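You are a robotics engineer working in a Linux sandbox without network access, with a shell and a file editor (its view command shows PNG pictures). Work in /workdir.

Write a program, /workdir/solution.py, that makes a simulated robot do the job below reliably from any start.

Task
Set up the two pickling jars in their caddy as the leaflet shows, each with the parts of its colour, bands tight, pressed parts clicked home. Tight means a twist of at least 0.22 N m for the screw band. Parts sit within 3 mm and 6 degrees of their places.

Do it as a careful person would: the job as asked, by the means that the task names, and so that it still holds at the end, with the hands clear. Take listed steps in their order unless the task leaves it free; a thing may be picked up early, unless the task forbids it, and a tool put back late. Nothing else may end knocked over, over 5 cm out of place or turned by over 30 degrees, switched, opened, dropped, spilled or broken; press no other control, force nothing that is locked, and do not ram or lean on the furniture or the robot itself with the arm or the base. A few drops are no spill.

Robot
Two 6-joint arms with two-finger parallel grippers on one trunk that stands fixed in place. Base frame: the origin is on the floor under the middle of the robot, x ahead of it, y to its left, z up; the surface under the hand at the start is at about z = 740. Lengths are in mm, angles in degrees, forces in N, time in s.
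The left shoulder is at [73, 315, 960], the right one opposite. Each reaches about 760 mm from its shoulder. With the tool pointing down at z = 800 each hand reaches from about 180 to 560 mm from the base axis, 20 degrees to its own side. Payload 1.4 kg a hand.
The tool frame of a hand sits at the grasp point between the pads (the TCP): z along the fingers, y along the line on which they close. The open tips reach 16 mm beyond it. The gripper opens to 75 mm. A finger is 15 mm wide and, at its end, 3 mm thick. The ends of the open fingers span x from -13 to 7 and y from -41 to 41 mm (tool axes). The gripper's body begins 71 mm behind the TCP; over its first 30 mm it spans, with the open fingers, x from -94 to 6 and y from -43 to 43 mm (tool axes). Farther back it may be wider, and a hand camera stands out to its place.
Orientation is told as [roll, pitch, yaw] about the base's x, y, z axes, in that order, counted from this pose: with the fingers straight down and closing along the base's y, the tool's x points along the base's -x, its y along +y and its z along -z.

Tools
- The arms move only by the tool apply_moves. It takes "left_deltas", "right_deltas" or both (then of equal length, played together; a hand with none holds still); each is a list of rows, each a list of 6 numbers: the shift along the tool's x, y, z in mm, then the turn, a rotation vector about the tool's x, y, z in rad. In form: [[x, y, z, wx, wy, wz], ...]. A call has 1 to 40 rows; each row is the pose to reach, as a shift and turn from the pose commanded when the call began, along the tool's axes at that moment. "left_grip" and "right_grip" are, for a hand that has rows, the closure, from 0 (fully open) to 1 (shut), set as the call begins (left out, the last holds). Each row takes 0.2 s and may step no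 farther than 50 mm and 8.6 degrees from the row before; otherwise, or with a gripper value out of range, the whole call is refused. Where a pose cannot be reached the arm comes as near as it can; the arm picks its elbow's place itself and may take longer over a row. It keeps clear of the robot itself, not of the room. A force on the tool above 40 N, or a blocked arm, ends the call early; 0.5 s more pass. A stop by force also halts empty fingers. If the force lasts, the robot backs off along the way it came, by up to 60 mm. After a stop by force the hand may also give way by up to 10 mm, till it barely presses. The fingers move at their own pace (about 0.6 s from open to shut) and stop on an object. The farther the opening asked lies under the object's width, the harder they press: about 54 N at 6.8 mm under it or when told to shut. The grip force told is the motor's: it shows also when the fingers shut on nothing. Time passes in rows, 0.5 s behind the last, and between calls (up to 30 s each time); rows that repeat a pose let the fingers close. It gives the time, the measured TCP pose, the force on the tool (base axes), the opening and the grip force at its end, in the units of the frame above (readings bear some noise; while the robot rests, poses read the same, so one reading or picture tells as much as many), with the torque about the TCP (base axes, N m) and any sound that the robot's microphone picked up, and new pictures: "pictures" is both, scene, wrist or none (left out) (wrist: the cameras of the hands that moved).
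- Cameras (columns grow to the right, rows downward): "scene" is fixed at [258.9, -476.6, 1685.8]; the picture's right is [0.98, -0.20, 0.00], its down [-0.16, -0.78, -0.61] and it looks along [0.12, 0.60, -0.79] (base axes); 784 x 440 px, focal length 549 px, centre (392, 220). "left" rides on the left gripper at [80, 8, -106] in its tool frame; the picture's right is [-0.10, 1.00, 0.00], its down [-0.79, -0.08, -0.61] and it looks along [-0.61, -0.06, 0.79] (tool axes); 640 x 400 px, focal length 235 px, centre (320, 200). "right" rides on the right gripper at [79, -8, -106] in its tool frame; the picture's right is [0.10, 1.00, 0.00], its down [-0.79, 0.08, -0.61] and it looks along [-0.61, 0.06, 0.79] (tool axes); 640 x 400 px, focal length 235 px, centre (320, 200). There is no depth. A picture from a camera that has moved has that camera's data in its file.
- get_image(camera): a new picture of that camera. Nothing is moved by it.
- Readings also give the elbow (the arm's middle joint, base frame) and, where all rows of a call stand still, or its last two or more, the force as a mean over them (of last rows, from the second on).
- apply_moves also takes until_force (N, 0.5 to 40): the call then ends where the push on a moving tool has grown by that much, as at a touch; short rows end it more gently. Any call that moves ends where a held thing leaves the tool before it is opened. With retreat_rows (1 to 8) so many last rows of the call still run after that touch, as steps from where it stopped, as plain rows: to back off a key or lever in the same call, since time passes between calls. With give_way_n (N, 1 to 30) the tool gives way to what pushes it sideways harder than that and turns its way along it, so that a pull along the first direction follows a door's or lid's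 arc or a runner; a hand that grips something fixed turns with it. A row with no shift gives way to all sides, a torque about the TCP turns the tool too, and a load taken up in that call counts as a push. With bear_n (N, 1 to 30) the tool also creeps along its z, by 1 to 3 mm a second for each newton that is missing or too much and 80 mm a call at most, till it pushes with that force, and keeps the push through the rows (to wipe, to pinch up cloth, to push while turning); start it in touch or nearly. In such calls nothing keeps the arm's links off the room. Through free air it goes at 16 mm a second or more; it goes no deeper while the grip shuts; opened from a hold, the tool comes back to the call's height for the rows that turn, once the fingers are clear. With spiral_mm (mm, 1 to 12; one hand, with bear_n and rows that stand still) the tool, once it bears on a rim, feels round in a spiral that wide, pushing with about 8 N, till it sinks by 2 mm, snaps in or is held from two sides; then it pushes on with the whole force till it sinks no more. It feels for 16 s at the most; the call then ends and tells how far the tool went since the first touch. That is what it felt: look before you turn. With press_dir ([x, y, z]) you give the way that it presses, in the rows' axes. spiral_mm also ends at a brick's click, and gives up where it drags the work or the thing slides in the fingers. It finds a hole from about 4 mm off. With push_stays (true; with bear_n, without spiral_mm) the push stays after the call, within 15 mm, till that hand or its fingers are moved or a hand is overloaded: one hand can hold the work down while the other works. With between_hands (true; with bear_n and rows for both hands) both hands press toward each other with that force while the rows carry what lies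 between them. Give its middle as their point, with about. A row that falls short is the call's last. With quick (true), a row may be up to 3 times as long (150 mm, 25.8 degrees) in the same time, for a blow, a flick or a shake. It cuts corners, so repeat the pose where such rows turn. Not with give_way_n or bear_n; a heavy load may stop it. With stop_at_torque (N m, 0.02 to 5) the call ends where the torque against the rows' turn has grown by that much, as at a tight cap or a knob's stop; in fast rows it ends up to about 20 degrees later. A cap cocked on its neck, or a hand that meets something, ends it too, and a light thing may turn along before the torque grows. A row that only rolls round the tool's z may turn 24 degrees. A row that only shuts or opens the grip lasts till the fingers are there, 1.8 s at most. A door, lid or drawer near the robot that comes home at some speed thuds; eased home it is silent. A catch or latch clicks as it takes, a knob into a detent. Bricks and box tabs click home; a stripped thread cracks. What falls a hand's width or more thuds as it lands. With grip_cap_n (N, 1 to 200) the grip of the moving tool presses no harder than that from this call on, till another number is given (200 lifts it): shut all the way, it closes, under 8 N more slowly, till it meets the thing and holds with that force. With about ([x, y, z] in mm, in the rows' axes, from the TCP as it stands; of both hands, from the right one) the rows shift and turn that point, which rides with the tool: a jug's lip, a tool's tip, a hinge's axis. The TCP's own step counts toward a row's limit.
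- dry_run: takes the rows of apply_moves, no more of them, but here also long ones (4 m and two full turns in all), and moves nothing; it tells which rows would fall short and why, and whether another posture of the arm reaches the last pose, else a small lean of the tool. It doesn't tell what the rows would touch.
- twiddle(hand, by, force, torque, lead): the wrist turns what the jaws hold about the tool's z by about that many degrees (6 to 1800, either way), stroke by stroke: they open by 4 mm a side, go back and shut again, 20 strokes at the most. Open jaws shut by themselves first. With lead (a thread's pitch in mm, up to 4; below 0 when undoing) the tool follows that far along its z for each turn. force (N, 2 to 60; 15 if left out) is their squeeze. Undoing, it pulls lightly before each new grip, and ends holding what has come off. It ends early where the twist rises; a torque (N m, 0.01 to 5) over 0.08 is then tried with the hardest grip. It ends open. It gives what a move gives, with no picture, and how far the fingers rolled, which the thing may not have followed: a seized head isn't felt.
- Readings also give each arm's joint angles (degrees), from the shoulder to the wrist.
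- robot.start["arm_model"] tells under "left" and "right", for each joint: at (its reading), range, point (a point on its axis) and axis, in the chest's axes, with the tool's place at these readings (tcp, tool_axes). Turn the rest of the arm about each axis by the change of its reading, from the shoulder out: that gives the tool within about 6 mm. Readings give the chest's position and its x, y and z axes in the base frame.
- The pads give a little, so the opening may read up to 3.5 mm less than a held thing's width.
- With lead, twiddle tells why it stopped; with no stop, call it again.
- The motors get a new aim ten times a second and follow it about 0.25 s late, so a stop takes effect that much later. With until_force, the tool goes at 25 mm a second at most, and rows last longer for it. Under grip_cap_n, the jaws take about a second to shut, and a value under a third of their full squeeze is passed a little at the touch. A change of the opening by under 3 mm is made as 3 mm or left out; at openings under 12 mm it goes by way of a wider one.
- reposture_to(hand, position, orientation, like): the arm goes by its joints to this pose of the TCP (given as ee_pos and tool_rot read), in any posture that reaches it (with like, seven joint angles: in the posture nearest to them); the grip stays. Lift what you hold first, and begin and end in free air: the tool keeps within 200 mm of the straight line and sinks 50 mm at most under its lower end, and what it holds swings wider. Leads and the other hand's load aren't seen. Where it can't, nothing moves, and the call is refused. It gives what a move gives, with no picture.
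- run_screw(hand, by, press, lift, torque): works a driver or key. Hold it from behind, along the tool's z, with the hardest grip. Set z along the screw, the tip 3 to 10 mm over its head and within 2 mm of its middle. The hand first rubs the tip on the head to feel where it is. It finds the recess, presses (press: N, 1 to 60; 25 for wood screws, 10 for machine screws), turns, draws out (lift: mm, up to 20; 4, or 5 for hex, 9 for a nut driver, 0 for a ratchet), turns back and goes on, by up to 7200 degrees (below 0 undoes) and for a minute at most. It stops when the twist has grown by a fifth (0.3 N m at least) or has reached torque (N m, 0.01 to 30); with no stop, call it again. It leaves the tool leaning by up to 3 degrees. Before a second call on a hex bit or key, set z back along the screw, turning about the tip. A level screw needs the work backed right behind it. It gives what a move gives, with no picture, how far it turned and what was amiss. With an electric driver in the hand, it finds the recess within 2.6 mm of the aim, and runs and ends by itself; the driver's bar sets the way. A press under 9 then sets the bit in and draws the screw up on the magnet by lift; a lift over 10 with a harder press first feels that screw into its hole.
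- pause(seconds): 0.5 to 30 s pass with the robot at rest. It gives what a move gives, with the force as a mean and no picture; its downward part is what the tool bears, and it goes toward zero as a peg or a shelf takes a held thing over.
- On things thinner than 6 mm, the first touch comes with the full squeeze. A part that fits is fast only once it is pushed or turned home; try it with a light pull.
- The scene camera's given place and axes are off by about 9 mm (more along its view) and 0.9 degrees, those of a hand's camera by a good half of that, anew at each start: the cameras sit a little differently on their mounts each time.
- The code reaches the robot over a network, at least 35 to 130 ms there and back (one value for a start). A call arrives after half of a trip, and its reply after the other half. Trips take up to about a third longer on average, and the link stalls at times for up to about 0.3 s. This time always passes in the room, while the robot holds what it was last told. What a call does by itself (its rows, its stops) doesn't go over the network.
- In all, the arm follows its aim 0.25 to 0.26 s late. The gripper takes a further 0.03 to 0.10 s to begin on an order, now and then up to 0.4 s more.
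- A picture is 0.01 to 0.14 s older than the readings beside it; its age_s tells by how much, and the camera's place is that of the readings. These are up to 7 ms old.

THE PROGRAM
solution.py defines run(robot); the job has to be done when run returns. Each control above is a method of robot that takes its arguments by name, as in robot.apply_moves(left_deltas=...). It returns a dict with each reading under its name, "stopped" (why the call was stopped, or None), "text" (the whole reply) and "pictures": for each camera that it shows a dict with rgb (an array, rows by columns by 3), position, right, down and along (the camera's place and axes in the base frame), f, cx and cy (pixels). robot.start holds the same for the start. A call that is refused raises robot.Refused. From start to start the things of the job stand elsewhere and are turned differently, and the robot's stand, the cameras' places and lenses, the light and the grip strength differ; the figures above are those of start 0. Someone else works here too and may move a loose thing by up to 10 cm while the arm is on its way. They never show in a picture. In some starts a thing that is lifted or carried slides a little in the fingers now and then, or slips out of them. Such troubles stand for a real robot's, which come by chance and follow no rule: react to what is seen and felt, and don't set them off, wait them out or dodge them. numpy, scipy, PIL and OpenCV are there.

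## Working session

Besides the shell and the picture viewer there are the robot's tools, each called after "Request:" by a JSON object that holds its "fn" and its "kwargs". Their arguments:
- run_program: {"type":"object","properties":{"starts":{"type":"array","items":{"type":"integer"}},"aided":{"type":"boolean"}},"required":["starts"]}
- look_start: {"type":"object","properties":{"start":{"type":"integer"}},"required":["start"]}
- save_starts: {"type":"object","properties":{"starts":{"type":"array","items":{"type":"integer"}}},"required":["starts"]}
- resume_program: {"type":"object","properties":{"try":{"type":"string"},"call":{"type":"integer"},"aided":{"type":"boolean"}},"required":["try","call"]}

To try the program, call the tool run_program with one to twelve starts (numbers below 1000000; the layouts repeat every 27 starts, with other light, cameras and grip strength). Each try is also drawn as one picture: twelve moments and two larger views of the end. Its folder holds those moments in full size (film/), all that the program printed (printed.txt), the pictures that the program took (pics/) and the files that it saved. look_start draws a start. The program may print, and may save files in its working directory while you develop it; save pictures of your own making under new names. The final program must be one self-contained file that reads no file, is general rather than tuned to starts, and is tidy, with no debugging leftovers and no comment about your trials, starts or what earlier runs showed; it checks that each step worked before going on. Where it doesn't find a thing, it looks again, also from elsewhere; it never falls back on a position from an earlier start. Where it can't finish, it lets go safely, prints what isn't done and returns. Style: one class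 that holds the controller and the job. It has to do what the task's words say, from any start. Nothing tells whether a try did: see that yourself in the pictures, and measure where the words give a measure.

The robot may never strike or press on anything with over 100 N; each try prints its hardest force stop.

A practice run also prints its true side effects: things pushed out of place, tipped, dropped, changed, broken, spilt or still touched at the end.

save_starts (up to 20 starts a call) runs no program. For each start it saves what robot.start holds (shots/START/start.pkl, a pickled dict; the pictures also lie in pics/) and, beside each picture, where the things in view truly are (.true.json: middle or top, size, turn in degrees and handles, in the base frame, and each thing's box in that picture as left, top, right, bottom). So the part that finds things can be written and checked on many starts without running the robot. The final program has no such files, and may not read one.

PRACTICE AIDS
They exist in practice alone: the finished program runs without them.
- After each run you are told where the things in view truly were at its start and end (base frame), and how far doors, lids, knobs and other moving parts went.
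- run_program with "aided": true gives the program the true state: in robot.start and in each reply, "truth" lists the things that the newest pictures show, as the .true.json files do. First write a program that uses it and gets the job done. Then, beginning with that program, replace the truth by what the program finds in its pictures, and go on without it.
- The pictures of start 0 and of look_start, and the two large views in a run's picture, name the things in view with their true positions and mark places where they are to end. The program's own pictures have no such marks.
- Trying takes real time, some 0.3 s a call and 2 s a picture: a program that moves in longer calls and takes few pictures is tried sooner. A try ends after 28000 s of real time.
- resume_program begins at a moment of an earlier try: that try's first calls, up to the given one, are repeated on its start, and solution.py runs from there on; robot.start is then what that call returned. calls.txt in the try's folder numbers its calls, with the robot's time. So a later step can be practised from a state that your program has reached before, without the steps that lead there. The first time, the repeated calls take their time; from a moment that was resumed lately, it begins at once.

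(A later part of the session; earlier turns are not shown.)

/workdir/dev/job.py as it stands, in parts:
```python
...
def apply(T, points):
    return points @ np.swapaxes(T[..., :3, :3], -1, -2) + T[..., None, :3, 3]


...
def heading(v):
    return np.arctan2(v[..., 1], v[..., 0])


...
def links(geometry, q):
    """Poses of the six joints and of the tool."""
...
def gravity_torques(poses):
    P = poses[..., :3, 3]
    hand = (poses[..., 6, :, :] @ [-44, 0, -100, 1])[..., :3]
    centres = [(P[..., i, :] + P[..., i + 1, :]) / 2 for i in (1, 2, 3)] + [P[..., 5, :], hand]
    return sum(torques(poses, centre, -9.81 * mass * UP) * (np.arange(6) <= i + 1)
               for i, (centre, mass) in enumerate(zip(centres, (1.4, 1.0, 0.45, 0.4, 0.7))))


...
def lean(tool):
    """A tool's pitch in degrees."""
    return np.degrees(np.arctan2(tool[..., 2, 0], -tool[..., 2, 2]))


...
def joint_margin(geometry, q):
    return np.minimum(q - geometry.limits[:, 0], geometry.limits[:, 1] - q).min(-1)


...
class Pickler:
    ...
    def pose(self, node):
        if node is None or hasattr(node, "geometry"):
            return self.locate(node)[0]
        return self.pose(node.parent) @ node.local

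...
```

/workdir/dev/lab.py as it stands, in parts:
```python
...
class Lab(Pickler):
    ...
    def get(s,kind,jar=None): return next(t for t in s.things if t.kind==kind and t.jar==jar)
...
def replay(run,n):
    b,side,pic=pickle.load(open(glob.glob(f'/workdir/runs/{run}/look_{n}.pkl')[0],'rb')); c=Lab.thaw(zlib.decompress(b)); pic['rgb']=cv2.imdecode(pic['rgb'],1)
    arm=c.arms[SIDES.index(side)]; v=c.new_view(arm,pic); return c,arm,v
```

```bash
cd /workdir; sed -n 330,540p src/e_model.py
```

```text
    def read_label(self, view, jar):
        """Gathers for each face of a jar how surely it shows the label, a band lighter than the strips beside it."""
        A = self.relative(view.arm.camera, jar)[0]
        spots = LABEL + np.array([[[x, 0, z] for x in np.linspace(-16, 16, 13)] for z in range(-20, 21, 4)])
        for face in range(4):
            eye = inverse(A @ standing(face * np.pi / 2))[:3, 3] - LABEL
            points = spots @ spin(2, face * np.pi / 2).T
            seen = self.visible(view, jar, points.reshape(-1, 3), A).reshape(11, -1)[1::2].all(0)
            if -eye[1] > 0.3 * length(eye) and seen.sum() > 3:
                light = np.log(sample(view.rgb, project(view, apply(A, points[:, seen])))[..., 1:] + 4).mean(-1)
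                contrast = np.minimum(np.median(light[2:5] - light[:3], 1), np.median(light[6:9] - light[8:], 1)).max()
                weight = seen.mean() * ramp(jar.fitted.support, 0.35, 0.6)
                jar.faces[face] = np.clip(jar.faces[face] + weight * np.clip((contrast - 0.27) / 0.12, -1, 2), -4, 4)

    def face_label(self, jar):
        """Turns a jar's frame to its likeliest label, and tells whether that is sure."""
        best = jar.faces.argmax()
        turn = adjoint(standing(best * np.pi / 2))
        jar.local, jar.faces = jar.local @ standing(best * np.pi / 2), np.roll(jar.faces, -best)
        jar.loose = turn.T @ jar.loose @ turn
        self.covariance[jar.slot] = turn.T @ self.covariance[jar.slot]
        self.covariance[:, jar.slot] = self.covariance[:, jar.slot] @ turn
        return jar.faces[0] - jar.faces[1:].max() > 1.4

    def covered(self, view, camera, shade):
        """The pixels taken by the gripper, by known things, and by surroundings that may look like this shade."""
        image = np.zeros(view.mask.shape, np.uint8)
        for thing in self.things:
            if thing.known:
                image |= silhouette(view, patches(thing.form.hull), inverse(camera) @ self.pose(thing))
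        if shade in ("white", "metal", "wood"):
            image |= silhouette(view, [(np.vstack([LEAFLET, LEAFLET * [1, 1, 0]]), 1)], inverse(camera) @ self.leaflet)
        if shade in ("white", "metal"):
            image |= self.on_table(on_plane(view, camera, np.dstack(np.indices(image.shape)[::-1]), TABLE)) < 0
        return grown(image, 2) | view.mask

    def find_caddy(self, views):
        """Finds the caddy in pictures of cameras that may still be far off, and sets those right by it."""
        caddy, found = self.caddy, []
        for view in views:
            found += sightings(view, self.recall(view), caddy.form, caddy.shade, stances("caddy"), view.mask)
        found = sorted((s for s in found if s.overlap > 0.65), key=lambda s: -s.overlap * s.shown ** 2)
        for s in found:
            s.pose = inverse(s.camera) @ s.pose
        for s in found:
            pose = self.recall(s.view) @ s.pose
            ways = [s.pose, s.pose @ standing(np.pi)]
            if not caddy.known:
                votes = [sum(sample(tint(s.view, colour), project(s.view, apply(A, np.array(list(product(
                    x + np.arange(-20, 21, 5), TAG_Y + np.arange(-20, 21, 4), [34])))))[None]).mean()
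                    * (colour == "purple") for colour, x in POCKETS.items()) for A in ways]
                if max(votes) > 25:
                    start = ways[np.argmax(votes)]
                    pose = self.recall(s.view) @ start
                    self.put_on_table(caddy, frame([*pose[:2, 3], TABLE], spin(2, heading(pose[:3, 0]))), 40, 10)
                    caddy.known = bool(self.observe(s.view, caddy, start))
            elif length(pose[:2, 3] - caddy.local[:2, 3]) < 90:
                self.observe(s.view, caddy, ways[int(pose[:3, 0] @ caddy.local[:3, 0] < 0)])

    def map_table(self, views):
        """Marks where the table was seen, and takes the outline of that."""
        for view in views:
            P = apply(inverse(self.recall(view)), MAP)
            green = sample(tint(view, "table"), project(view, P)) > 200
            self.table |= green & in_sight(view, P) & (length(P) < 1000)
        solid_part = cv2.morphologyEx(np.uint8(self.table), cv2.MORPH_OPEN, np.ones((5, 5), np.uint8))
        _, labels, boxes, _ = cv2.connectedComponentsWithStats(np.uint8(grown(solid_part, 7)))
        if len(boxes) > 1:
            cells = np.float32(MAP[solid_part * labels == 1 + boxes[1:, 4].argmax()][:, :2])
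            box = cv2.boxPoints(cv2.minAreaRect(cells)).astype(float)
            middles = (box + np.roll(box, 1, axis=0)) / 2
            normals = (middles - box.mean(0)) / length(middles - box.mean(0))[:, None]
            self.table_edges = np.c_[normals, (normals * middles).sum(1)]

    def on_table(self, points):
        """How far points lie inside the table's outline."""
        return (self.table_edges[:, 2] - points[..., :2] @ self.table_edges[:, :2].T).min(-1)

    def find_leaflet(self, views):
        """Searches the pose at which the leaflet's margin is white, with no white just beyond it."""
        across, up = LEAFLET[0] - LEAFLET[1], LEAFLET[2] - LEAFLET[1]

        def border(inset):
            u, v = np.array([(a, b) for a, b in product(np.linspace(0, 1, 9), np.linspace(0, 1, 5))
                             if a in (0, 1) or b == 0]).T[:, :, None]
            return (LEAFLET[1] + u * across + v * up
                    + inset * ((1 - 2 * u) * across / length(across) + (1 - 2 * v) * up / length(up)))

        cameras = [inverse(self.recall(view)) for view in views]
        best, spans = np.array([750, self.pose(self.caddy)[1, 3], 0]), np.array([300, 360, 0.6])
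        for count, gap in ((25, 30), (9, 14), (9, 8), (9, 5)):
            grid = best + spans * np.array(list(product(np.linspace(-1, 1, count), repeat=3)))
            poses = frame(np.c_[grid[:, :2], np.full(len(grid), TABLE)], spin(2, grid[:, 2]))
            score = np.zeros(len(grid))
            for sign in (1, -1):
                points = apply(poses, border(sign * gap)).astype(np.float32)
                for view, camera in zip(views, cameras):
                    P = apply(camera.astype(np.float32), points)
                    score += sign * (in_sight(view, P) * (sample(tint(view, "white"), project(view, P)) - 100)).sum(1)
            best, spans = grid[score.argmax()], spans * 3 / (count - 1)
        self.leaflet = poses[score.argmax()]

    def find(self, wanted, views):
        """Looks for things on the table; each goes to the spot at which most pictures show its shape."""
        groups = {(thing.kind, thing.shade, thing.upset): [] for thing in wanted}
        for view in views:
            camera = self.recall(view)
            covers = {shade: self.covered(view, camera, shade) for shade in {thing.shade for thing in wanted}}
            for (kind, shade, upset), found in groups.items():
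                form = SHAPES["stand" if kind == "holder" and self.tamper.parent is self.holder else kind]
                found += sightings(view, camera, form, shade, stances(kind, upset), covers[shade])
        choices = []
        for key, found in groups.items():
            for s in found:
                s.spot = apply(s.pose, SHAPES[key[0]].middle[None])[0]
                s.worth = (s.overlap - 0.3) ** 2 * s.shown * min(s.area / 200, 1)
            choices += [(s.overlap > 0.6, sum(t.worth for t in found if length(t.spot - s.spot) < 15) + s.worth, key, s)
                        for s in found if (s.overlap > 0.6 or key[0] in ("airlock", "band")) and self.on_table(s.spot) > 0]
        for *_, key, s in sorted(choices, key=lambda choice: choice[:2], reverse=True):
            thing = next((t for t in wanted if not t.known and (t.kind, t.shade, t.upset) == key), None)
            room = self.room(np.vstack([s.spot, apply(s.pose, corners(SHAPES[key[0]]))]), [t for t in self.things if t.known])
            if (thing and room[0] > 6 and room.min() > -4
                    and self.covered(s.view, self.recall(s.view), None)[s.pixels].mean() < 0.4):
                before, thing.faces = thing.local if thing.local[2, 3] else s.pose, np.zeros(4)
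                if thing is self.caddy and s.pose[:3, 0] @ before[:3, 0] < 0:
                    s.pose = s.pose @ standing(np.pi)
                self.put_on_table(thing, s.pose, 5, 8)
                if self.observe(s.view, thing, inverse(s.camera) @ s.pose, least=0.2 * (s.overlap < 0.6 and key[0] == "band")):
                    self.mark(thing, True)
                else:
                    thing.known, thing.local = False, before

    def room(self, points, things, within=90.0):
        """The distance of points from the nearest of these things, up to a limit."""
        result = np.full(points.shape[:-1], within)
        for thing in things:
            T = self.pose(thing)
            near = length(points - apply(T, thing.form.middle[None])[0]) < thing.form.bound + within
            if near.any():
                result[near] = np.minimum(result[near], distance(thing.form, apply(inverse(T), points[near])))
        return result

    def missing(self):
        return [thing for thing in self.things if not thing.known and thing.parent is None]

    def mark(self, thing, known):
        """Notes a thing as found or as lost, with all that sits on it."""
        for other in self.things:
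            if thing in ancestors(other):
                other.known, other.sought = known, False

    def lose(self, thing):
        """Notes that a part has fallen, somewhere below the place where it was."""
        self.put_on_table(thing, frame([*self.middle(thing)[:2], TABLE]), 5, 5)
        thing.known, thing.sought, thing.upset, thing.fast = False, False, True, False

    def confirm(self, view, thing):
        """Searches a picture thoroughly for a thing that it didn't show at once; gives it up after repeated misses."""
        if thing.seen and thing.parent in self.arms:
            thing.clearest = max(thing.clearest, thing.fitted.merit)
            if thing.fitted.merit < thing.clearest - 0.25:
                self.observe(view, thing, thorough=True)
        if thing.known and thing.seen is False:
            thing.seen = self.observe(view, thing, thorough=True)
            thing.misses = 0 if thing.seen else thing.misses + 1
            if thing.misses > 2 and thing.parent is None:
                self.mark(thing, False)
            elif thing.misses > 2 and thing.parent not in self.arms and not (thing.fast or thing.done):
                self.lose(thing)
        return thing.known and thing.seen is not False

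    def follow_changes(self, view):
        """Gives up the places of things that a picture doesn't show there, and looks for all that is missing."""
        camera = self.recall(view)
        for thing in self.things:
            if thing.seen:
                thing.misses = 0
            elif thing.seen is False and thing.parent is None and thing.fitted.count > 30:
                place = (silhouette(view, thing.form.tinted, inverse(camera) @ thing.local) > 0) & ~view.mask
                bare = place.sum() > 40 and tint(view, "table")[place].mean() > 150
                thing.misses += 3 if bare else thing.size > 25 and thing.fitted.coloured < 0.4
                self.mark(thing, thing.misses < 3)
        if self.missing():
            self.find(self.missing(), [view])

    def make_sense(self, views):
        """Builds the model from the pictures of the survey."""
        for view in views:
            self.observe(view, view.arm.fingers, thorough=True, least=0.48)
        for view in views:
            view.mask = gripper_mask(view, inverse(view.arm.camera.local), view.opening)
        self.find_caddy(views)
        if not self.caddy.known:
            return
        self.map_table(views)
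        self.find_leaflet(views)
        for coloured in (False, False, True, True):
            wanted = [thing for thing in self.missing() if coloured or thing.shade not in COLOURS]
            if wanted:
                self.find(wanted, views)
                for view in views:
                    self.observe_all(view)
        self.table[:] = False
        self.map_table(views)
        self.find_leaflet(views)
```

```bash
cd /workdir; awk '/== p.band at call 301/,0' runs/039_start79/log.txt | grep -v '^    glide' | cut -c1-250 | head -120
```

```text
== p.band at call 301 t 501.2 real 36576
 plan p.band left cost 17.1 [488. 347. 759.] yaw 15 lean -40 -> seat [609.  17. 861.] yaw -19 lean -40 (2.4s)
   look 305: p.band(260,0.96,0.78)
  settle [305-305] 3 10  F [-0.6  0.2  0.6] Mz -0.04 w 74.1
   look 307: p.band(255,0.94,0.77)
  settle [307-310] 1.0 0.9 6  F [-0.9 -0.5  0.1] Mz 0.02 w 74.1
  close_on [307-312]  F [-0.5 -0.2 -0.1] Mz 0.01 w 55.4
   look 314: p.band(235,0.86,0.80)
 plan p.band left cost 14.2 held -> seat [609.  17. 860.] yaw -19 lean -40 (1.3s)
   look 316: p.lid(147,0.88,0.77) p.band(235,0.97,0.43) off [-0.9 -2.3 30.3] tilt 5.6
  settle [316-317] 2 4 off [ 0.   0.  18.4] tilt 0.5 F [ 1.3 -1.3 -0.1] Mz 0.02 w 55.1
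  settle [317-321] 0.7 1.5 off [-0.3 -0.2 17.6] tilt 0.1 F [-2.9  1.9 -0.8] Mz 0.03 w 55.1
   look 322: p.jar(222,0.62,0.71) p.lid(103,0.56,0.64) p.band(235,0.77,0.41) off [ 0.1 -0.2 17.9] tilt 0.2
  settle [322-326] 0.7 1.5 off [-0.7 -1.4 13.8] tilt 0.3 F [-0.6  1.7 -0.4] Mz 0.03 w 55.1
   look 327: p.jar(237,0.61,0.77) p.lid(80,0.24,0.93) p.band(238,0.80,0.84) off [-0.2 -1.2 13.3] tilt 0.3
  settle [327-331] 0.7 1.5 off [-1.  -1.6 11.9] tilt 0.9 F [-3.4  0.4 -1. ] Mz 0.02 w 55.1
   look 332: p.jar(241,0.52,0.76) p.lid(86,0.30,0.86) p.band(238,0.80,0.87) off [-0.9 -1.1 12.1] tilt 0.8
  settle [332-336] 0.7 1.5 off [-0.4 -0.8 14.1] tilt 0.3 F [ 3.4 -1.6  0.2] Mz -0.02 w 55.1
   look 337: p.jar(240,0.59,0.73) p.lid(79,0.30,0.90) p.band(238,0.81,0.83) off [-1.1 -0.6 13.5] tilt 0.3
  bear [338-340] 3 off [-1.4 -3.4  6.3] tilt 0.7 F [ 2.1 -0.8  0.2] Mz 0.02 w 55.1
  bear [340-342] 4 off [-1.4 -3.4  6. ] tilt 0.7 F [ 1.5 -1.4  1.9] Mz 0.02 w 55.1
  insert [314-342] off [-1.4 -3.4  6. ] tilt 0.7 F [ 1.5 -1.4  1.9] Mz 0.02 w 55.1
   look 350: p.jar(269,0.39,0.74) p.lid(83,0.17,0.72) p.band(217,0.83,0.84)
  settle [350-353] 1.0 0.9 6  F [-0.6  0.  -1.2] Mz 0.01 w 75.1
  close_on [350-355] off [-0.  -0.5  5.5] tilt 0.5 F [ 1.3 -1.  -0.2] Mz -0.01 w 56.1
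   look 363: p.jar(260,0.61,0.74) p.lid(75,0.05,0.78) p.band(205,0.88,0.92)
  settle [363-369] 1.0 0.9 6  F [0.4 0.1 0. ] Mz -0.01 w 74.8
  close_on [363-371] off [ 0.6 -0.5  4.3] tilt 0.5 F [ 0.2 -0.8  0.5] Mz 0.0 w 56.1
   look 379: p.jar!(260,0.05,0.27) o.jar!(104,0.06,0.34) p.lid!(40,0.01,0.37) o.lid!(80,0.00,0.12) p.band(187,0.76,0.43) .caddy!(277,0.63,0.24)
MISHAP [379] p.band: a pose is out of reach ['g', 'tighten', 'g', 'close_on', 'g', 'settle', 'glide', 'glide']
  recover [379-381]  F [-1.2  0.8  0.6] Mz -0.03 w 74.8
== p.band at call 381 t 644.4 real 36848
 plan p.band right cost 31.4 [611.  13. 860.] yaw 24 lean -44 -> seat [611.  13. 860.] yaw 24 lean -45 (0.1s)
   look 387: p.lid(83,0.98,0.66) p.band(209,0.85,0.79)
  settle [387-388] 3 10  F [2.2 1.5 0.5] Mz 0.02 w 68.0
   look 390: p.jar(219,0.72,0.55) p.lid(74,0.58,0.75) p.band(197,0.91,0.75)
  settle [390-393] 1.0 0.9 6  F [-0.6 -0.1 -0.3] Mz 0.0 w 68.0
  close_on [390-395] off [ 1.4 -0.7  3. ] tilt 0.8 F [-0.5 -0.5  1. ] Mz 0.01 w 56.1
MISHAP [400] p.band: there is no room to turn it ['g', 'tighten']
  recover [400-402]  F [ 1.3  1.5 -0.1] Mz 0.01 w 75.1
== p.band at call 402 t 686.8 real 36904
 plan p.band left cost 31.3 [610.  18. 862.] yaw -37 lean -40 -> seat [610.  18. 861.] yaw -37 lean -40 (0.0s)
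   look 407: p.lid(90,0.73,0.73) p.band(216,0.89,0.85)
  settle [407-408] 3 10  F [-2.5  1.1 -0.6] Mz 0.02 w 67.7
   look 410: p.jar(220,0.68,0.73) p.lid(93,0.42,0.76) p.band(208,0.85,0.86)
  settle [410-412] 1.0 0.9 6  F [-3.1  1.1 -0.2] Mz -0.01 w 67.7
  close_on [410-414] off [-0.4 -0.5  2.6] tilt 0.5 F [-0.9  0.6  0.7] Mz -0.04 w 56.4
   look 422: p.jar(289,0.58,0.81) p.lid(89,0.05,0.80) p.band(201,0.75,0.90)
  settle [422-428] 1.0 0.9 6  F [-3.7  2.4 -0.7] Mz 0.0 w 75.1
  close_on [422-430] off [ 1.1 -0.1  1.9] tilt 0.4 F [-1.   0.9  0.4] Mz -0.02 w 56.4
MISHAP [435] p.band: there is no room to turn it ['g', 'tighten']
  recover [435-437]  F [-1.3  0.1 -0.4] Mz 0.0 w 75.1
== p.band at call 437 t 752.9 real 37031
 plan p.band left cost 29.7 [608.  17. 847.] yaw -22 lean -50 -> seat [608.  17. 860.] yaw -22 lean -50 (1.8s)
   look 440: p.jar(189,0.69,0.52) p.lid!(216,0.18,0.48) p.band!(167,0.25,0.33)
MISHAP [440] p.band: it isn't seen where it was ['pick', 'sight']
  recover [440-441]  F [0. 0. 0.] Mz 0.0 w 68.0
== p.band at call 441 t 765.7 real 37046
  inspect [615.  14. 837.]
   look 443:
 plan p.band right cost 30.1 [608.  12. 848.] yaw 23 lean -50 -> seat [608.  11. 860.] yaw 23 lean -50 (1.9s)
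   look 447: p.jar(204,0.83,0.59) p.lid(198,0.25,0.45) p.band!(167,0.67,0.31)
  settle [447-447] 3 10  F [1. 0. 1.] Mz 0.04 w 68.0
   look 449: p.jar(226,0.63,0.60) p.lid(60,0.22,0.63) p.band(196,0.86,0.72)
  settle [449-455] 1.0 0.9 6  F [-1.  -0.6  0.5] Mz 0.02 w 68.0
  close_on [449-457] off [ 0.6 -1.2  1.2] tilt 0.7 F [-0.5 -0.1  0.5] Mz -0.01 w 56.8
   look 459: p.jar(220,0.60,0.44) p.lid(56,0.47,0.77) p.band(189,0.86,0.43) off [ 3.8 -5.1  3.2] tilt 2.5
 plan p.band right cost 17.4 held -> seat [608.  11. 858.] yaw 24 lean -50 (0.0s)
   look 465: p.jar!(215,0.32,0.24) p.lid!(181,0.03,0.27) p.band(219,0.71,0.30) .caddy!(98,0.57,0.34) off [ 1.2 -6.9 29.8] tilt 2.7
MISHAP [465] p.band: its seat isn't where it was ['g', 'insert']
  recover [465-472] off [ 6.   6.8 28.6] tilt 5.7 F [ 1.4  1.1 -0.9] Mz -0.03 w 55.1
== p.band at call 472 t 817.6 real 37176
 plan p.band right cost 18.8 held -> seat [584.   9. 858.] yaw 34 lean -51 (0.9s)
   look 474: p.jar!(222,0.46,0.18) o.jar!(51,0.03,0.40) p.lid!(165,0.09,0.31) p.band!(215,0.67,0.24) off [10.2  3.4 27.1] tilt 2.2
  settle [474-478] 2 4 off [ 0.6  6.6 23.2] tilt 1.6 F [-2.3 -2.  -0.9] Mz 0.0 w 55.1
  settle [478-482] 0.7 1.5 off [ 1.5  6.3 22.5] tilt 2.0 F [0.  0.5 5.3] Mz -0.02 w 55.1
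   look 483: p.jar!(211,0.36,0.23) p.lid(120,0.48,0.43) p.band(252,0.74,0.72) off [-0.7  7.3 25.9] tilt 2.4
  settle [483-487] 0.7 1.5 off [ 0.   7.2 24.8] tilt 2.3 F [-1.3 -1.2  4.9] Mz -0.06 w 55.1
   look 488: p.jar!(208,0.33,0.24) p.lid(121,0.51,0.44) p.band(253,0.72,0.69) off [-0.5  6.9 26.8] tilt 2.4
  settle [488-492] 0.7 1.5 off [-0.8  6.5 26.4] tilt 2.1 F [-4.4 -0.7  3.2] Mz -0.09 w 55.1
   look 493: p.jar!(209,0.35,0.23) p.lid(120,0.50,0.41) p.band(253,0.73,0.72) off [-1.3  6.4 27.3] tilt 2.0
  settle [493-497] 0.7 1.5 off [-1.7  6.4 27. ] tilt 2.1 F [0.5 0.2 3.6] Mz 0.0 w 55.1
   look 498: p.jar!(213,0.50,0.31) p.lid!(104,0.06,0.44) p.band(253,0.72,0.70) off [ 0.3  3.1 27.8] tilt 2.0
  bear [499-501] 3 off [ 0.8  4.2 27.7] tilt 2.2 F [-1.6 -1.4 -0.1] Mz 0.0 w 55.1
  bear [501-503] 6 off [ 0.3  3.5 26.9] tilt 2.6 F [-2.  -0.9 -0.6] Mz -0.03 w 55.1
  settle [503-507] 2 4 off [ 0.4  4.7 26.5] tilt 1.3 F [1.2 1.8 4.2] Mz -0.03 w 55.1
  settle [507-511] 0.7 1.5 off [ 0.1  4.8 25.6] tilt 1.5 F [-1.   0.5  6.3] Mz -0.05 w 55.1
   look 512: p.jar!(212,0.34,0.23) p.lid(119,0.53,0.37) p.band(253,0.72,0.72) off [-1.3  6.3 26.8] tilt 1.8
  settle [512-516] 0.7 1.5 off [-0.3  6.3 26.4] tilt 1.9 F [-3.  -1.4  1. ] Mz 0.03 w 55.1
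   look 517: p.jar!(210,0.35,0.28) p.lid(117,0.48,0.43) p.band(253,0.73,0.71) off [-1.4  7.3 25.6] tilt 2.0
  settle [517-521] 0.7 1.5 off [-2.3  6.6 25.1] tilt 2.1 F [-2.4 -1.7  2.5] Mz -0.01 w 55.1
   look 522: p.jar!(211,0.32,0.24) p.lid(118,0.53,0.37) p.band(253,0.72,0.73) off [-1.9  7.7 25.5] tilt 2.1
  settle [522-526] 0.7 1.5 off [-1.9  7.5 25.2] tilt 2.3 F [ 0.5 -0.3  4.9] Mz -0.03 w 55.1
   look 527: p.jar!(207,0.35,0.27) p.lid(116,0.51,0.42) p.band(253,0.72,0.72) off [-1.8  7.8 25.4] tilt 2.3
  bear [528-530] 3 off [-1.3  8.  25.9] tilt 2.8 F [-0.4  0.5  1.3] Mz 0.02 w 55.1
  bear [530-532] 6 off [-0.6  7.6 25.3] tilt 3.3 F [2.  0.4 1.8] Mz 0.0 w 55.1
  settle [532-536] 2 4 off [-1.6  6.7 24.9] tilt 1.6 F [0.3 1.1 2.1] Mz -0.03 w 55.1
  settle [536-540] 0.7 1.5 off [-2.1  5.5 24.4] tilt 2.1 F [-0.7 -1.5  2.7] Mz -0.03 w 55.1
   look 541: p.jar!(209,0.38,0.22) p.lid!(116,0.42,0.36) p.band(253,0.72,0.73) off [-1.4  6.2 25.2] tilt 2.2
  settle [541-545] 0.7 1.5 off [-1.6  5.8 24.4] tilt 2.0 F [-1.2 -0.3  3. ] Mz -0.01 w 55.1
   look 546: p.jar!(207,0.33,0.25) p.lid(117,0.48,0.43) p.band(253,0.71,0.72) off [-2.1  8.8 24.8] tilt 2.4
  settle [546-550] 0.7 1.5 off [-2.6  8.  24.8] tilt 2.6 F [0.4 1.5 2.8] Mz -0.02 w 55.1
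   look 551: p.jar!(206,0.35,0.23) p.lid(117,0.46,0.43) p.band(253,0.71,0.73) off [-2.3  8.6 24.8] tilt 2.4
  settle [551-555] 0.7 1.5 off [-2.1  8.3 24.1] tilt 2.6 F [-0.9 -0.7  4.6] Mz -0.03 w 55.1
   look 556: p.jar!(205,0.34,0.26) p.lid(117,0.47,0.38) p.band(253,0.72,0.71) off [-2.2  8.7 24.5] tilt 2.7
  bear [557-559] 3 off [-1.5  8.9 25. ] tilt 3.4 F [-1.4 -1.3  1.3] Mz -0.06 w 55.1
  bear [559-561] 6 off [-1.5  9.1 25.1] tilt 3.5 F [2.5 1.  1.8] Mz 0.0 w 55.1
  settle [561-565] 2 4 off [-1.7  6.1 24.1] tilt 1.6 F [-2.2 -1.9  3. ] Mz -0.03 w 55.1
  settle [565-569] 0.7 1.5 off [-0.9  5.8 24. ] tilt 1.8 F [-0.6  0.5  5. ] Mz 0.0 w 55.1
   look 570: p.jar!(203,0.36,0.21) p.lid(116,0.44,0.49) p.band(253,0.72,0.72) off [-1.1  6.8 24.7] tilt 1.9
  settle [570-574] 0.7 1.5 off [-1.4  6.3 24.4] tilt 2.0 F [0.4 0.3 5.7] Mz -0.03 w 55.1
   look 575: p.jar!(203,0.36,0.27) p.lid(118,0.44,0.48) p.band(253,0.73,0.71) off [-0.3  7.5 25.4] tilt 2.0
  settle [575-579] 0.7 1.5 off [-1.1  6.9 25. ] tilt 2.2 F [-1.1 -1.2  5.2] Mz -0.04 w 55.1
   look 580: p.jar!(201,0.34,0.24) p.lid(116,0.50,0.43) p.band(253,0.72,0.71) off [-1.3  9.  24.7] tilt 2.3
  settle [580-584] 0.7 1.5 off [-0.8  9.  24.8] tilt 2.5 F [0.1 0.  3.3] Mz -0.03 w 55.1
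   look 585: p.jar!(199,0.30,0.25) p.lid(117,0.45,0.50) p.band(253,0.71,0.71) off [-0.6  7.9 25.3] tilt 2.4
  bear [586-588] 3 off [-0.7  8.1 25.4] tilt 2.8 F [-1.5 -2.1  0.8] Mz -0.04 w 55.1
  bear [588-590] 6 off [-0.8  7.9 25. ] tilt 2.9 F [-2.7 -1.9 -0.5] Mz 0.0 w 55.1
  settle [590-594] 2 4 off [-0.7  5.9 25. ] tilt 1.5 F [0.  0.5 3.8] Mz -0.02 w 55.1
  settle [594-598] 0.7 1.5 off [-1.3  5.5 23.7] tilt 1.6 F [-2.7 -0.6  2.5] Mz 0.05 w 55.1
```

```bash
cd /workdir; awk '/== p.band at call 301/,/== p.band at call 441/' runs/039_start79/log.txt | sed -n '/insert \[314/,$p' | cut -c1-220 | head -70; grep -n 'apply_moves\|reposture' runs/039_start79/calls.txt | sed -n '1,3p' | cut -c1-300; cd dev; W=380 python zoom.py p.band 90 039_start79:350 363 379 440 443
```

```text
  insert [314-342] off [-1.4 -3.4  6. ] tilt 0.7 F [ 1.5 -1.4  1.9] Mz 0.02 w 55.1
   look 350: p.jar(269,0.39,0.74) p.lid(83,0.17,0.72) p.band(217,0.83,0.84)
    glide 351 miss [-0.33 -0.95 -0.55] 0.4 F [ 1.4 -1.3 -0.9]
    glide 352 miss [-0.39 -0.22 -2.01] 0.2 F [ 1.3 -0.6 -0.5]
    glide 353 miss [-0.67  0.32 -0.31] 0.3 F [-0.6  0.  -1.2]
  settle [350-353] 1.0 0.9 6  F [-0.6  0.  -1.2] Mz 0.01 w 75.1
  close_on [350-355] off [-0.  -0.5  5.5] tilt 0.5 F [ 1.3 -1.  -0.2] Mz -0.01 w 56.1
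   look 363: p.jar(260,0.61,0.74) p.lid(75,0.05,0.78) p.band(205,0.88,0.92)
    glide 364 miss [-1.18 -0.52 -3.54] 0.4 F [ 1.1 -0.4  0.1]
    glide 365 miss [-1.97  0.77 -5.33] 0.6 F [ 0.7 -0.9 -0.1]
    glide 366 miss [-1.56  0.68 -4.51] 0.8 F [-1.4  1.5 -0.5]
    glide 367 miss [-1.66 -0.47 -2.7 ] 0.3 F [ 1.6 -1.7  0.4]
    glide 368 miss [-2.36  0.82 -6.17] 0.8 F [-3.3  2.1  0.1]
    glide 369 miss [-1.97  0.88 -8.29] 0.9 F [0.4 0.1 0. ]
  settle [363-369] 1.0 0.9 6  F [0.4 0.1 0. ] Mz -0.01 w 74.8
  close_on [363-371] off [ 0.6 -0.5  4.3] tilt 0.5 F [ 0.2 -0.8  0.5] Mz 0.0 w 56.1
   look 379: p.jar!(260,0.05,0.27) o.jar!(104,0.06,0.34) p.lid!(40,0.01,0.37) o.lid!(80,0.00,0.12) p.band(187,0.76,0.43) .caddy!(277,0.63,0.24)
MISHAP [379] p.band: a pose is out of reach ['g', 'tighten', 'g', 'close_on', 'g', 'settle', 'glide', 'glide']
    glide 381 miss [-0.34  1.8  -3.89] 1.0 F [-1.2  0.8  0.6]
  recover [379-381]  F [-1.2  0.8  0.6] Mz -0.03 w 74.8
== p.band at call 381 t 644.4 real 36848
 plan p.band right cost 31.4 [611.  13. 860.] yaw 24 lean -44 -> seat [611.  13. 860.] yaw 24 lean -45 (0.1s)
   look 387: p.lid(83,0.98,0.66) p.band(209,0.85,0.79)
    glide 388 miss [-1.4  -1.17 -8.68] 0.8 F [2.2 1.5 0.5]
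  settle [387-388] 3 10  F [2.2 1.5 0.5] Mz 0.02 w 68.0
    glide 389 miss [ 0.72 -0.42  4.94] 0.6 F [ 0.6 -0.6  0.3]
   look 390: p.jar(219,0.72,0.55) p.lid(74,0.58,0.75) p.band(197,0.91,0.75)
    glide 391 miss [-0.15 -0.38  4.63] 0.4 F [ 0.  -0.5  1.3]
    glide 392 miss [0.02 1.56 2.11] 0.6 F [0.1 0.2 0.5]
    glide 393 miss [ 0.38 -0.26  0.4 ] 0.2 F [-0.6 -0.1 -0.3]
  settle [390-393] 1.0 0.9 6  F [-0.6 -0.1 -0.3] Mz 0.0 w 68.0
  close_on [390-395] off [ 1.4 -0.7  3. ] tilt 0.8 F [-0.5 -0.5  1. ] Mz 0.01 w 56.1
MISHAP [400] p.band: there is no room to turn it ['g', 'tighten']
    glide 402 miss [-0.7   0.22 -3.96] 0.2 F [ 1.3  1.5 -0.1]
  recover [400-402]  F [ 1.3  1.5 -0.1] Mz 0.01 w 75.1
== p.band at call 402 t 686.8 real 36904
 plan p.band left cost 31.3 [610.  18. 862.] yaw -37 lean -40 -> seat [610.  18. 861.] yaw -37 lean -40 (0.0s)
   look 407: p.lid(90,0.73,0.73) p.band(216,0.89,0.85)
    glide 408 miss [ 1.69 -1.11  3.46] 0.5 F [-2.5  1.1 -0.6]
  settle [407-408] 3 10  F [-2.5  1.1 -0.6] Mz 0.02 w 67.7
    glide 409 miss [-0.94 -0.39  0.5 ] 0.3 F [-1.   2.1 -0.2]
   look 410: p.jar(220,0.68,0.73) p.lid(93,0.42,0.76) p.band(208,0.85,0.86)
    glide 411 miss [-1.47 -0.06  0.86] 0.2 F [-3.3  2.   0. ]
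    glide 412 miss [-0.39 -0.25 -0.07] 0.2 F [-3.1  1.1 -0.2]
  settle [410-412] 1.0 0.9 6  F [-3.1  1.1 -0.2] Mz -0.01 w 67.7
  close_on [410-414] off [-0.4 -0.5  2.6] tilt 0.5 F [-0.9  0.6  0.7] Mz -0.04 w 56.4
   look 422: p.jar(289,0.58,0.81) p.lid(89,0.05,0.80) p.band(201,0.75,0.90)
    glide 423 miss [-1.14  0.59 -2.64] 0.5 F [ 0.3  0.6 -0.3]
    glide 424 miss [ 0.54 -0.8   4.01] 0.6 F [0.  1.1 0. ]
    glide 425 miss [0.45 0.01 5.79] 0.5 F [-1.2  0.6 -0.3]
    glide 426 miss [-0.78  0.56 -2.45] 0.3 F [-0.7  0.8  0.2]
    glide 427 miss [-1.13 -0.59 -2.18] 0.6 F [-1.9  1.  -0.6]
    glide 428 miss [-0.88  0.12 -0.93] 0.4 F [-3.7  2.4 -0.7]
  settle [422-428] 1.0 0.9 6  F [-3.7  2.4 -0.7] Mz 0.0 w 75.1
  close_on [422-430] off [ 1.1 -0.1  1.9] tilt 0.4 F [-1.   0.9  0.4] Mz -0.02 w 56.4
MISHAP [435] p.band: there is no room to turn it ['g', 'tighten']
    glide 437 miss [ 5.15 -0.92 21.59] 2.7 F [-1.3  0.1 -0.4]
  recover [435-437]  F [-1.3  0.1 -0.4] Mz 0.0 w 75.1
== p.band at call 437 t 752.9 real 37031
 plan p.band left cost 29.7 [608.  17. 847.] yaw -22 lean -50 -> seat [608.  17. 860.] yaw -22 lean -50 (1.8s)
   look 440: p.jar(189,0.69,0.52) p.lid!(216,0.18,0.48) p.band!(167,0.25,0.33)
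MISHAP [440] p.band: it isn't seen where it was ['pick', 'sight']
  recover [440-441]  F [0. 0. 0.] Mz 0.0 w 68.0
== p.band at call 441 t 765.7 real 37046
1:1 0.8 s reposture_to
2:2 6.1 s apply_moves
3:3 6.9 s reposture_to
```

View /workdir/v/a.png

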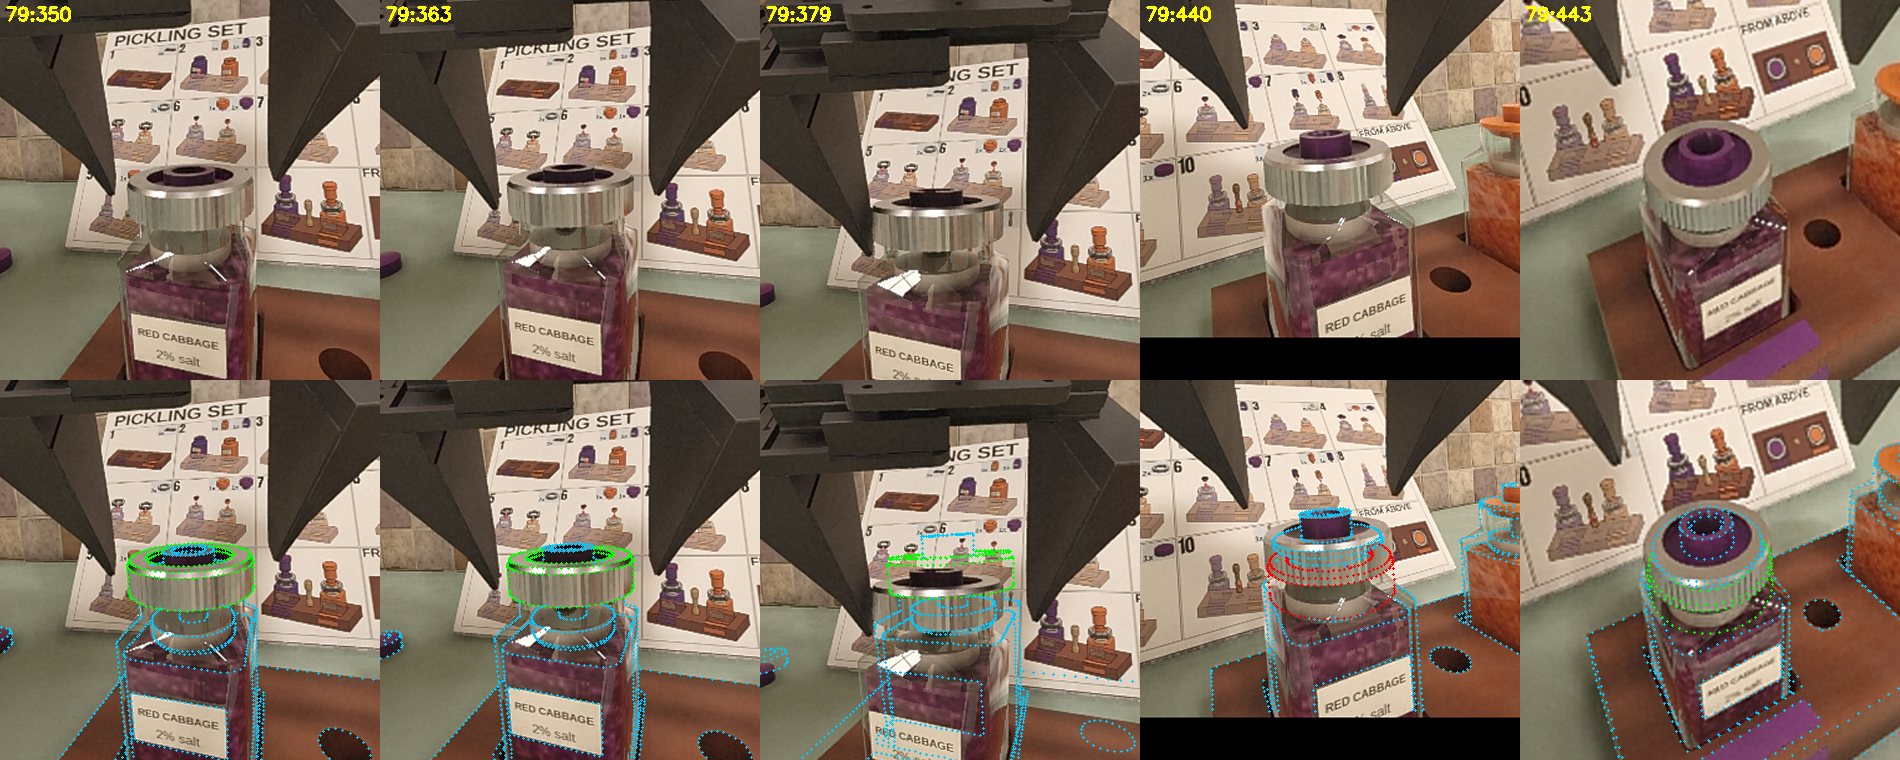

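```bash
cd /workdir; sed -n 343,382p runs/039_start79/calls.txt | cut -c1-200; cat > dev/t30.py <<'E'
from lab import *
np.set_printoptions(precision=1,suppress=True,linewidth=200)
for n in (337,350,363,379,390,410,422,440,449):
    c,arm,v=replay('039_start79',n); b=c.get('band','purple'); T=c.pose(arm)
    print(n,arm.side,'q',np.degrees(arm.q),'lead',np.degrees(arm.command-arm.q),'margin',np.degrees(joint_margin(arm.geometry,arm.q)).round(1),'pad',apply(T,PAD[None])[0],'yaw',(np.degrees(heading(T[:3,1]))-90).round(),'lean',lean(T).round(), 'tq',gravity_torques(links(arm.geometry,arm.q)))
print(np.degrees(arm.geometry.limits).T); print(arm.geometry.points, arm.geometry.tcp)
E
cd dev; python t30.py
```

```text
343 561.7 s apply_moves
344 566.2 s apply_moves
345 567.5 s apply_moves
346 568.4 s apply_moves
347 569.4 s apply_moves
348 577.9 s apply_moves
349 579.7 s apply_moves
350 579.7 s get_image
351 581.1 s apply_moves
352 581.9 s apply_moves
353 582.6 s apply_moves
354 584.2 s apply_moves
355 585.1 s apply_moves
356 586.1 s apply_moves
357 593.6 s apply_moves
358 594.7 s apply_moves
359 595.7 s apply_moves
360 596.6 s apply_moves
361 605.2 s apply_moves
362 607.7 s apply_moves
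363 607.8 s get_image
364 609.1 s apply_moves
365 610.0 s apply_moves
366 611.0 s apply_moves
367 611.8 s apply_moves
368 613.0 s apply_moves
369 613.9 s apply_moves
370 615.3 s apply_moves
371 616.2 s apply_moves
372 617.5 s apply_moves
373 625.3 s apply_moves
374 626.5 s apply_moves
375 627.5 s apply_moves
376 628.4 s apply_moves
377 637.0 s apply_moves
378 640.0 s apply_moves
379 640.0 s get_image
380 642.5 s apply_moves
381 644.4 s apply_moves
382 645.6 s apply_moves
337 left q [-27.9  52.3 -30.4 -61.5   4.    9. ] lead [ 0.2 -0.9  0.2 -0.6  0.1  0.1] margin 40.6 pad [614.8  15.2 875.5] yaw -19.0 lean -43.0 tq [ 0.  12.6  5.9  0.9 -0.  -0. ]
350 left q [-32.7  68.1 -60.7 -35.8  27.1  42.5] lead [-0.2 -0.3  1.7 -1.1  0.5  0.2] margin 10.3 pad [614.3  12.6 865.5] yaw 15.0 lean -42.0 tq [ 0.  13.5  5.7  0.7 -0.2 -0. ]
363 left q [-32.9  70.4 -63.3 -34.7  28.2  44.6] lead [-0.2 -0.2  1.6 -0.8  0.7  0.5] margin 7.7 pad [615.3  11.7 856.7] yaw 17.0 lean -42.0 tq [ 0.  13.6  5.7  0.6 -0.2 -0. ]
379 left q [-33.   76.3 -70.8 -29.7  28.3  47.1] lead [-0.3 -2.8  4.5 -3.2  0.6  0.5] margin 0.2 pad [609.9  13.7 831.6] yaw 19.0 lean -40.0 tq [ 0.  13.8  5.6  0.6 -0.2 -0. ]
390 right q [ 31.4  54.9 -32.8 -64.3  -6.7 -10. ] lead [ 0.1  0.1  0.4 -0.4  0.   0.1] margin 38.2 pad [614.8  12.9 868.1] yaw 23.0 lean -45.0 tq [ 0.  12.9  6.   0.9  0.   0. ]
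410 left q [-25.4  56.1 -36.2 -56.3  -9.6  -6.6] lead [-0.1  1.  -0.4  0.2 -0.  -0.1] margin 34.8 pad [613.5  14.3 862.9] yaw -37.0 lean -40.0 tq [ 0.  12.9  5.9  0.8  0.1 -0. ]
422 left q [-31.5  69.6 -61.2 -36.3  21.1  38.3] lead [-0.2  0.7 -0.5  0.5  0.6  0.7] margin 9.8 pad [613.3  10.7 848.3] yaw 10.0 lean -38.0 tq [ 0.  13.6  5.7  0.6 -0.1 -0. ]
440 left q [-27.7  46.3 -15.8 -77.7   2.4   6.2] lead [-0.1  0.9 -0.  -0.1  0.2  0.2] margin 55.2 pad [615.4  15.6 879.6] yaw -22.0 lean -51.0 tq [ 0.  12.   5.9  1.  -0.  -0. ]
449 right q [ 31.7  51.1 -20.8 -77.2  -6.3  -9.4] lead [-0.2  0.7  0.  -0.1  0.4  0.4] margin 50.2 pad [611.8  15.4 860.5] yaw 24.0 lean -49.0 tq [ 0.  12.4  5.9  1.   0.   0. ]
[[-148.  -88.  -71. -165.  -88. -118.]
 [ 173.  118.   85.   -2.   88.  118.]]
[[  60. -300.  919.]
 [  80. -300.  960.]
 [  80. -300. 1224.]
 [ 325. -300. 1284.]
 [ 325. -300. 1210.]
 [ 325. -300. 1210.]] [ 281.  -300.  1043.8]
```

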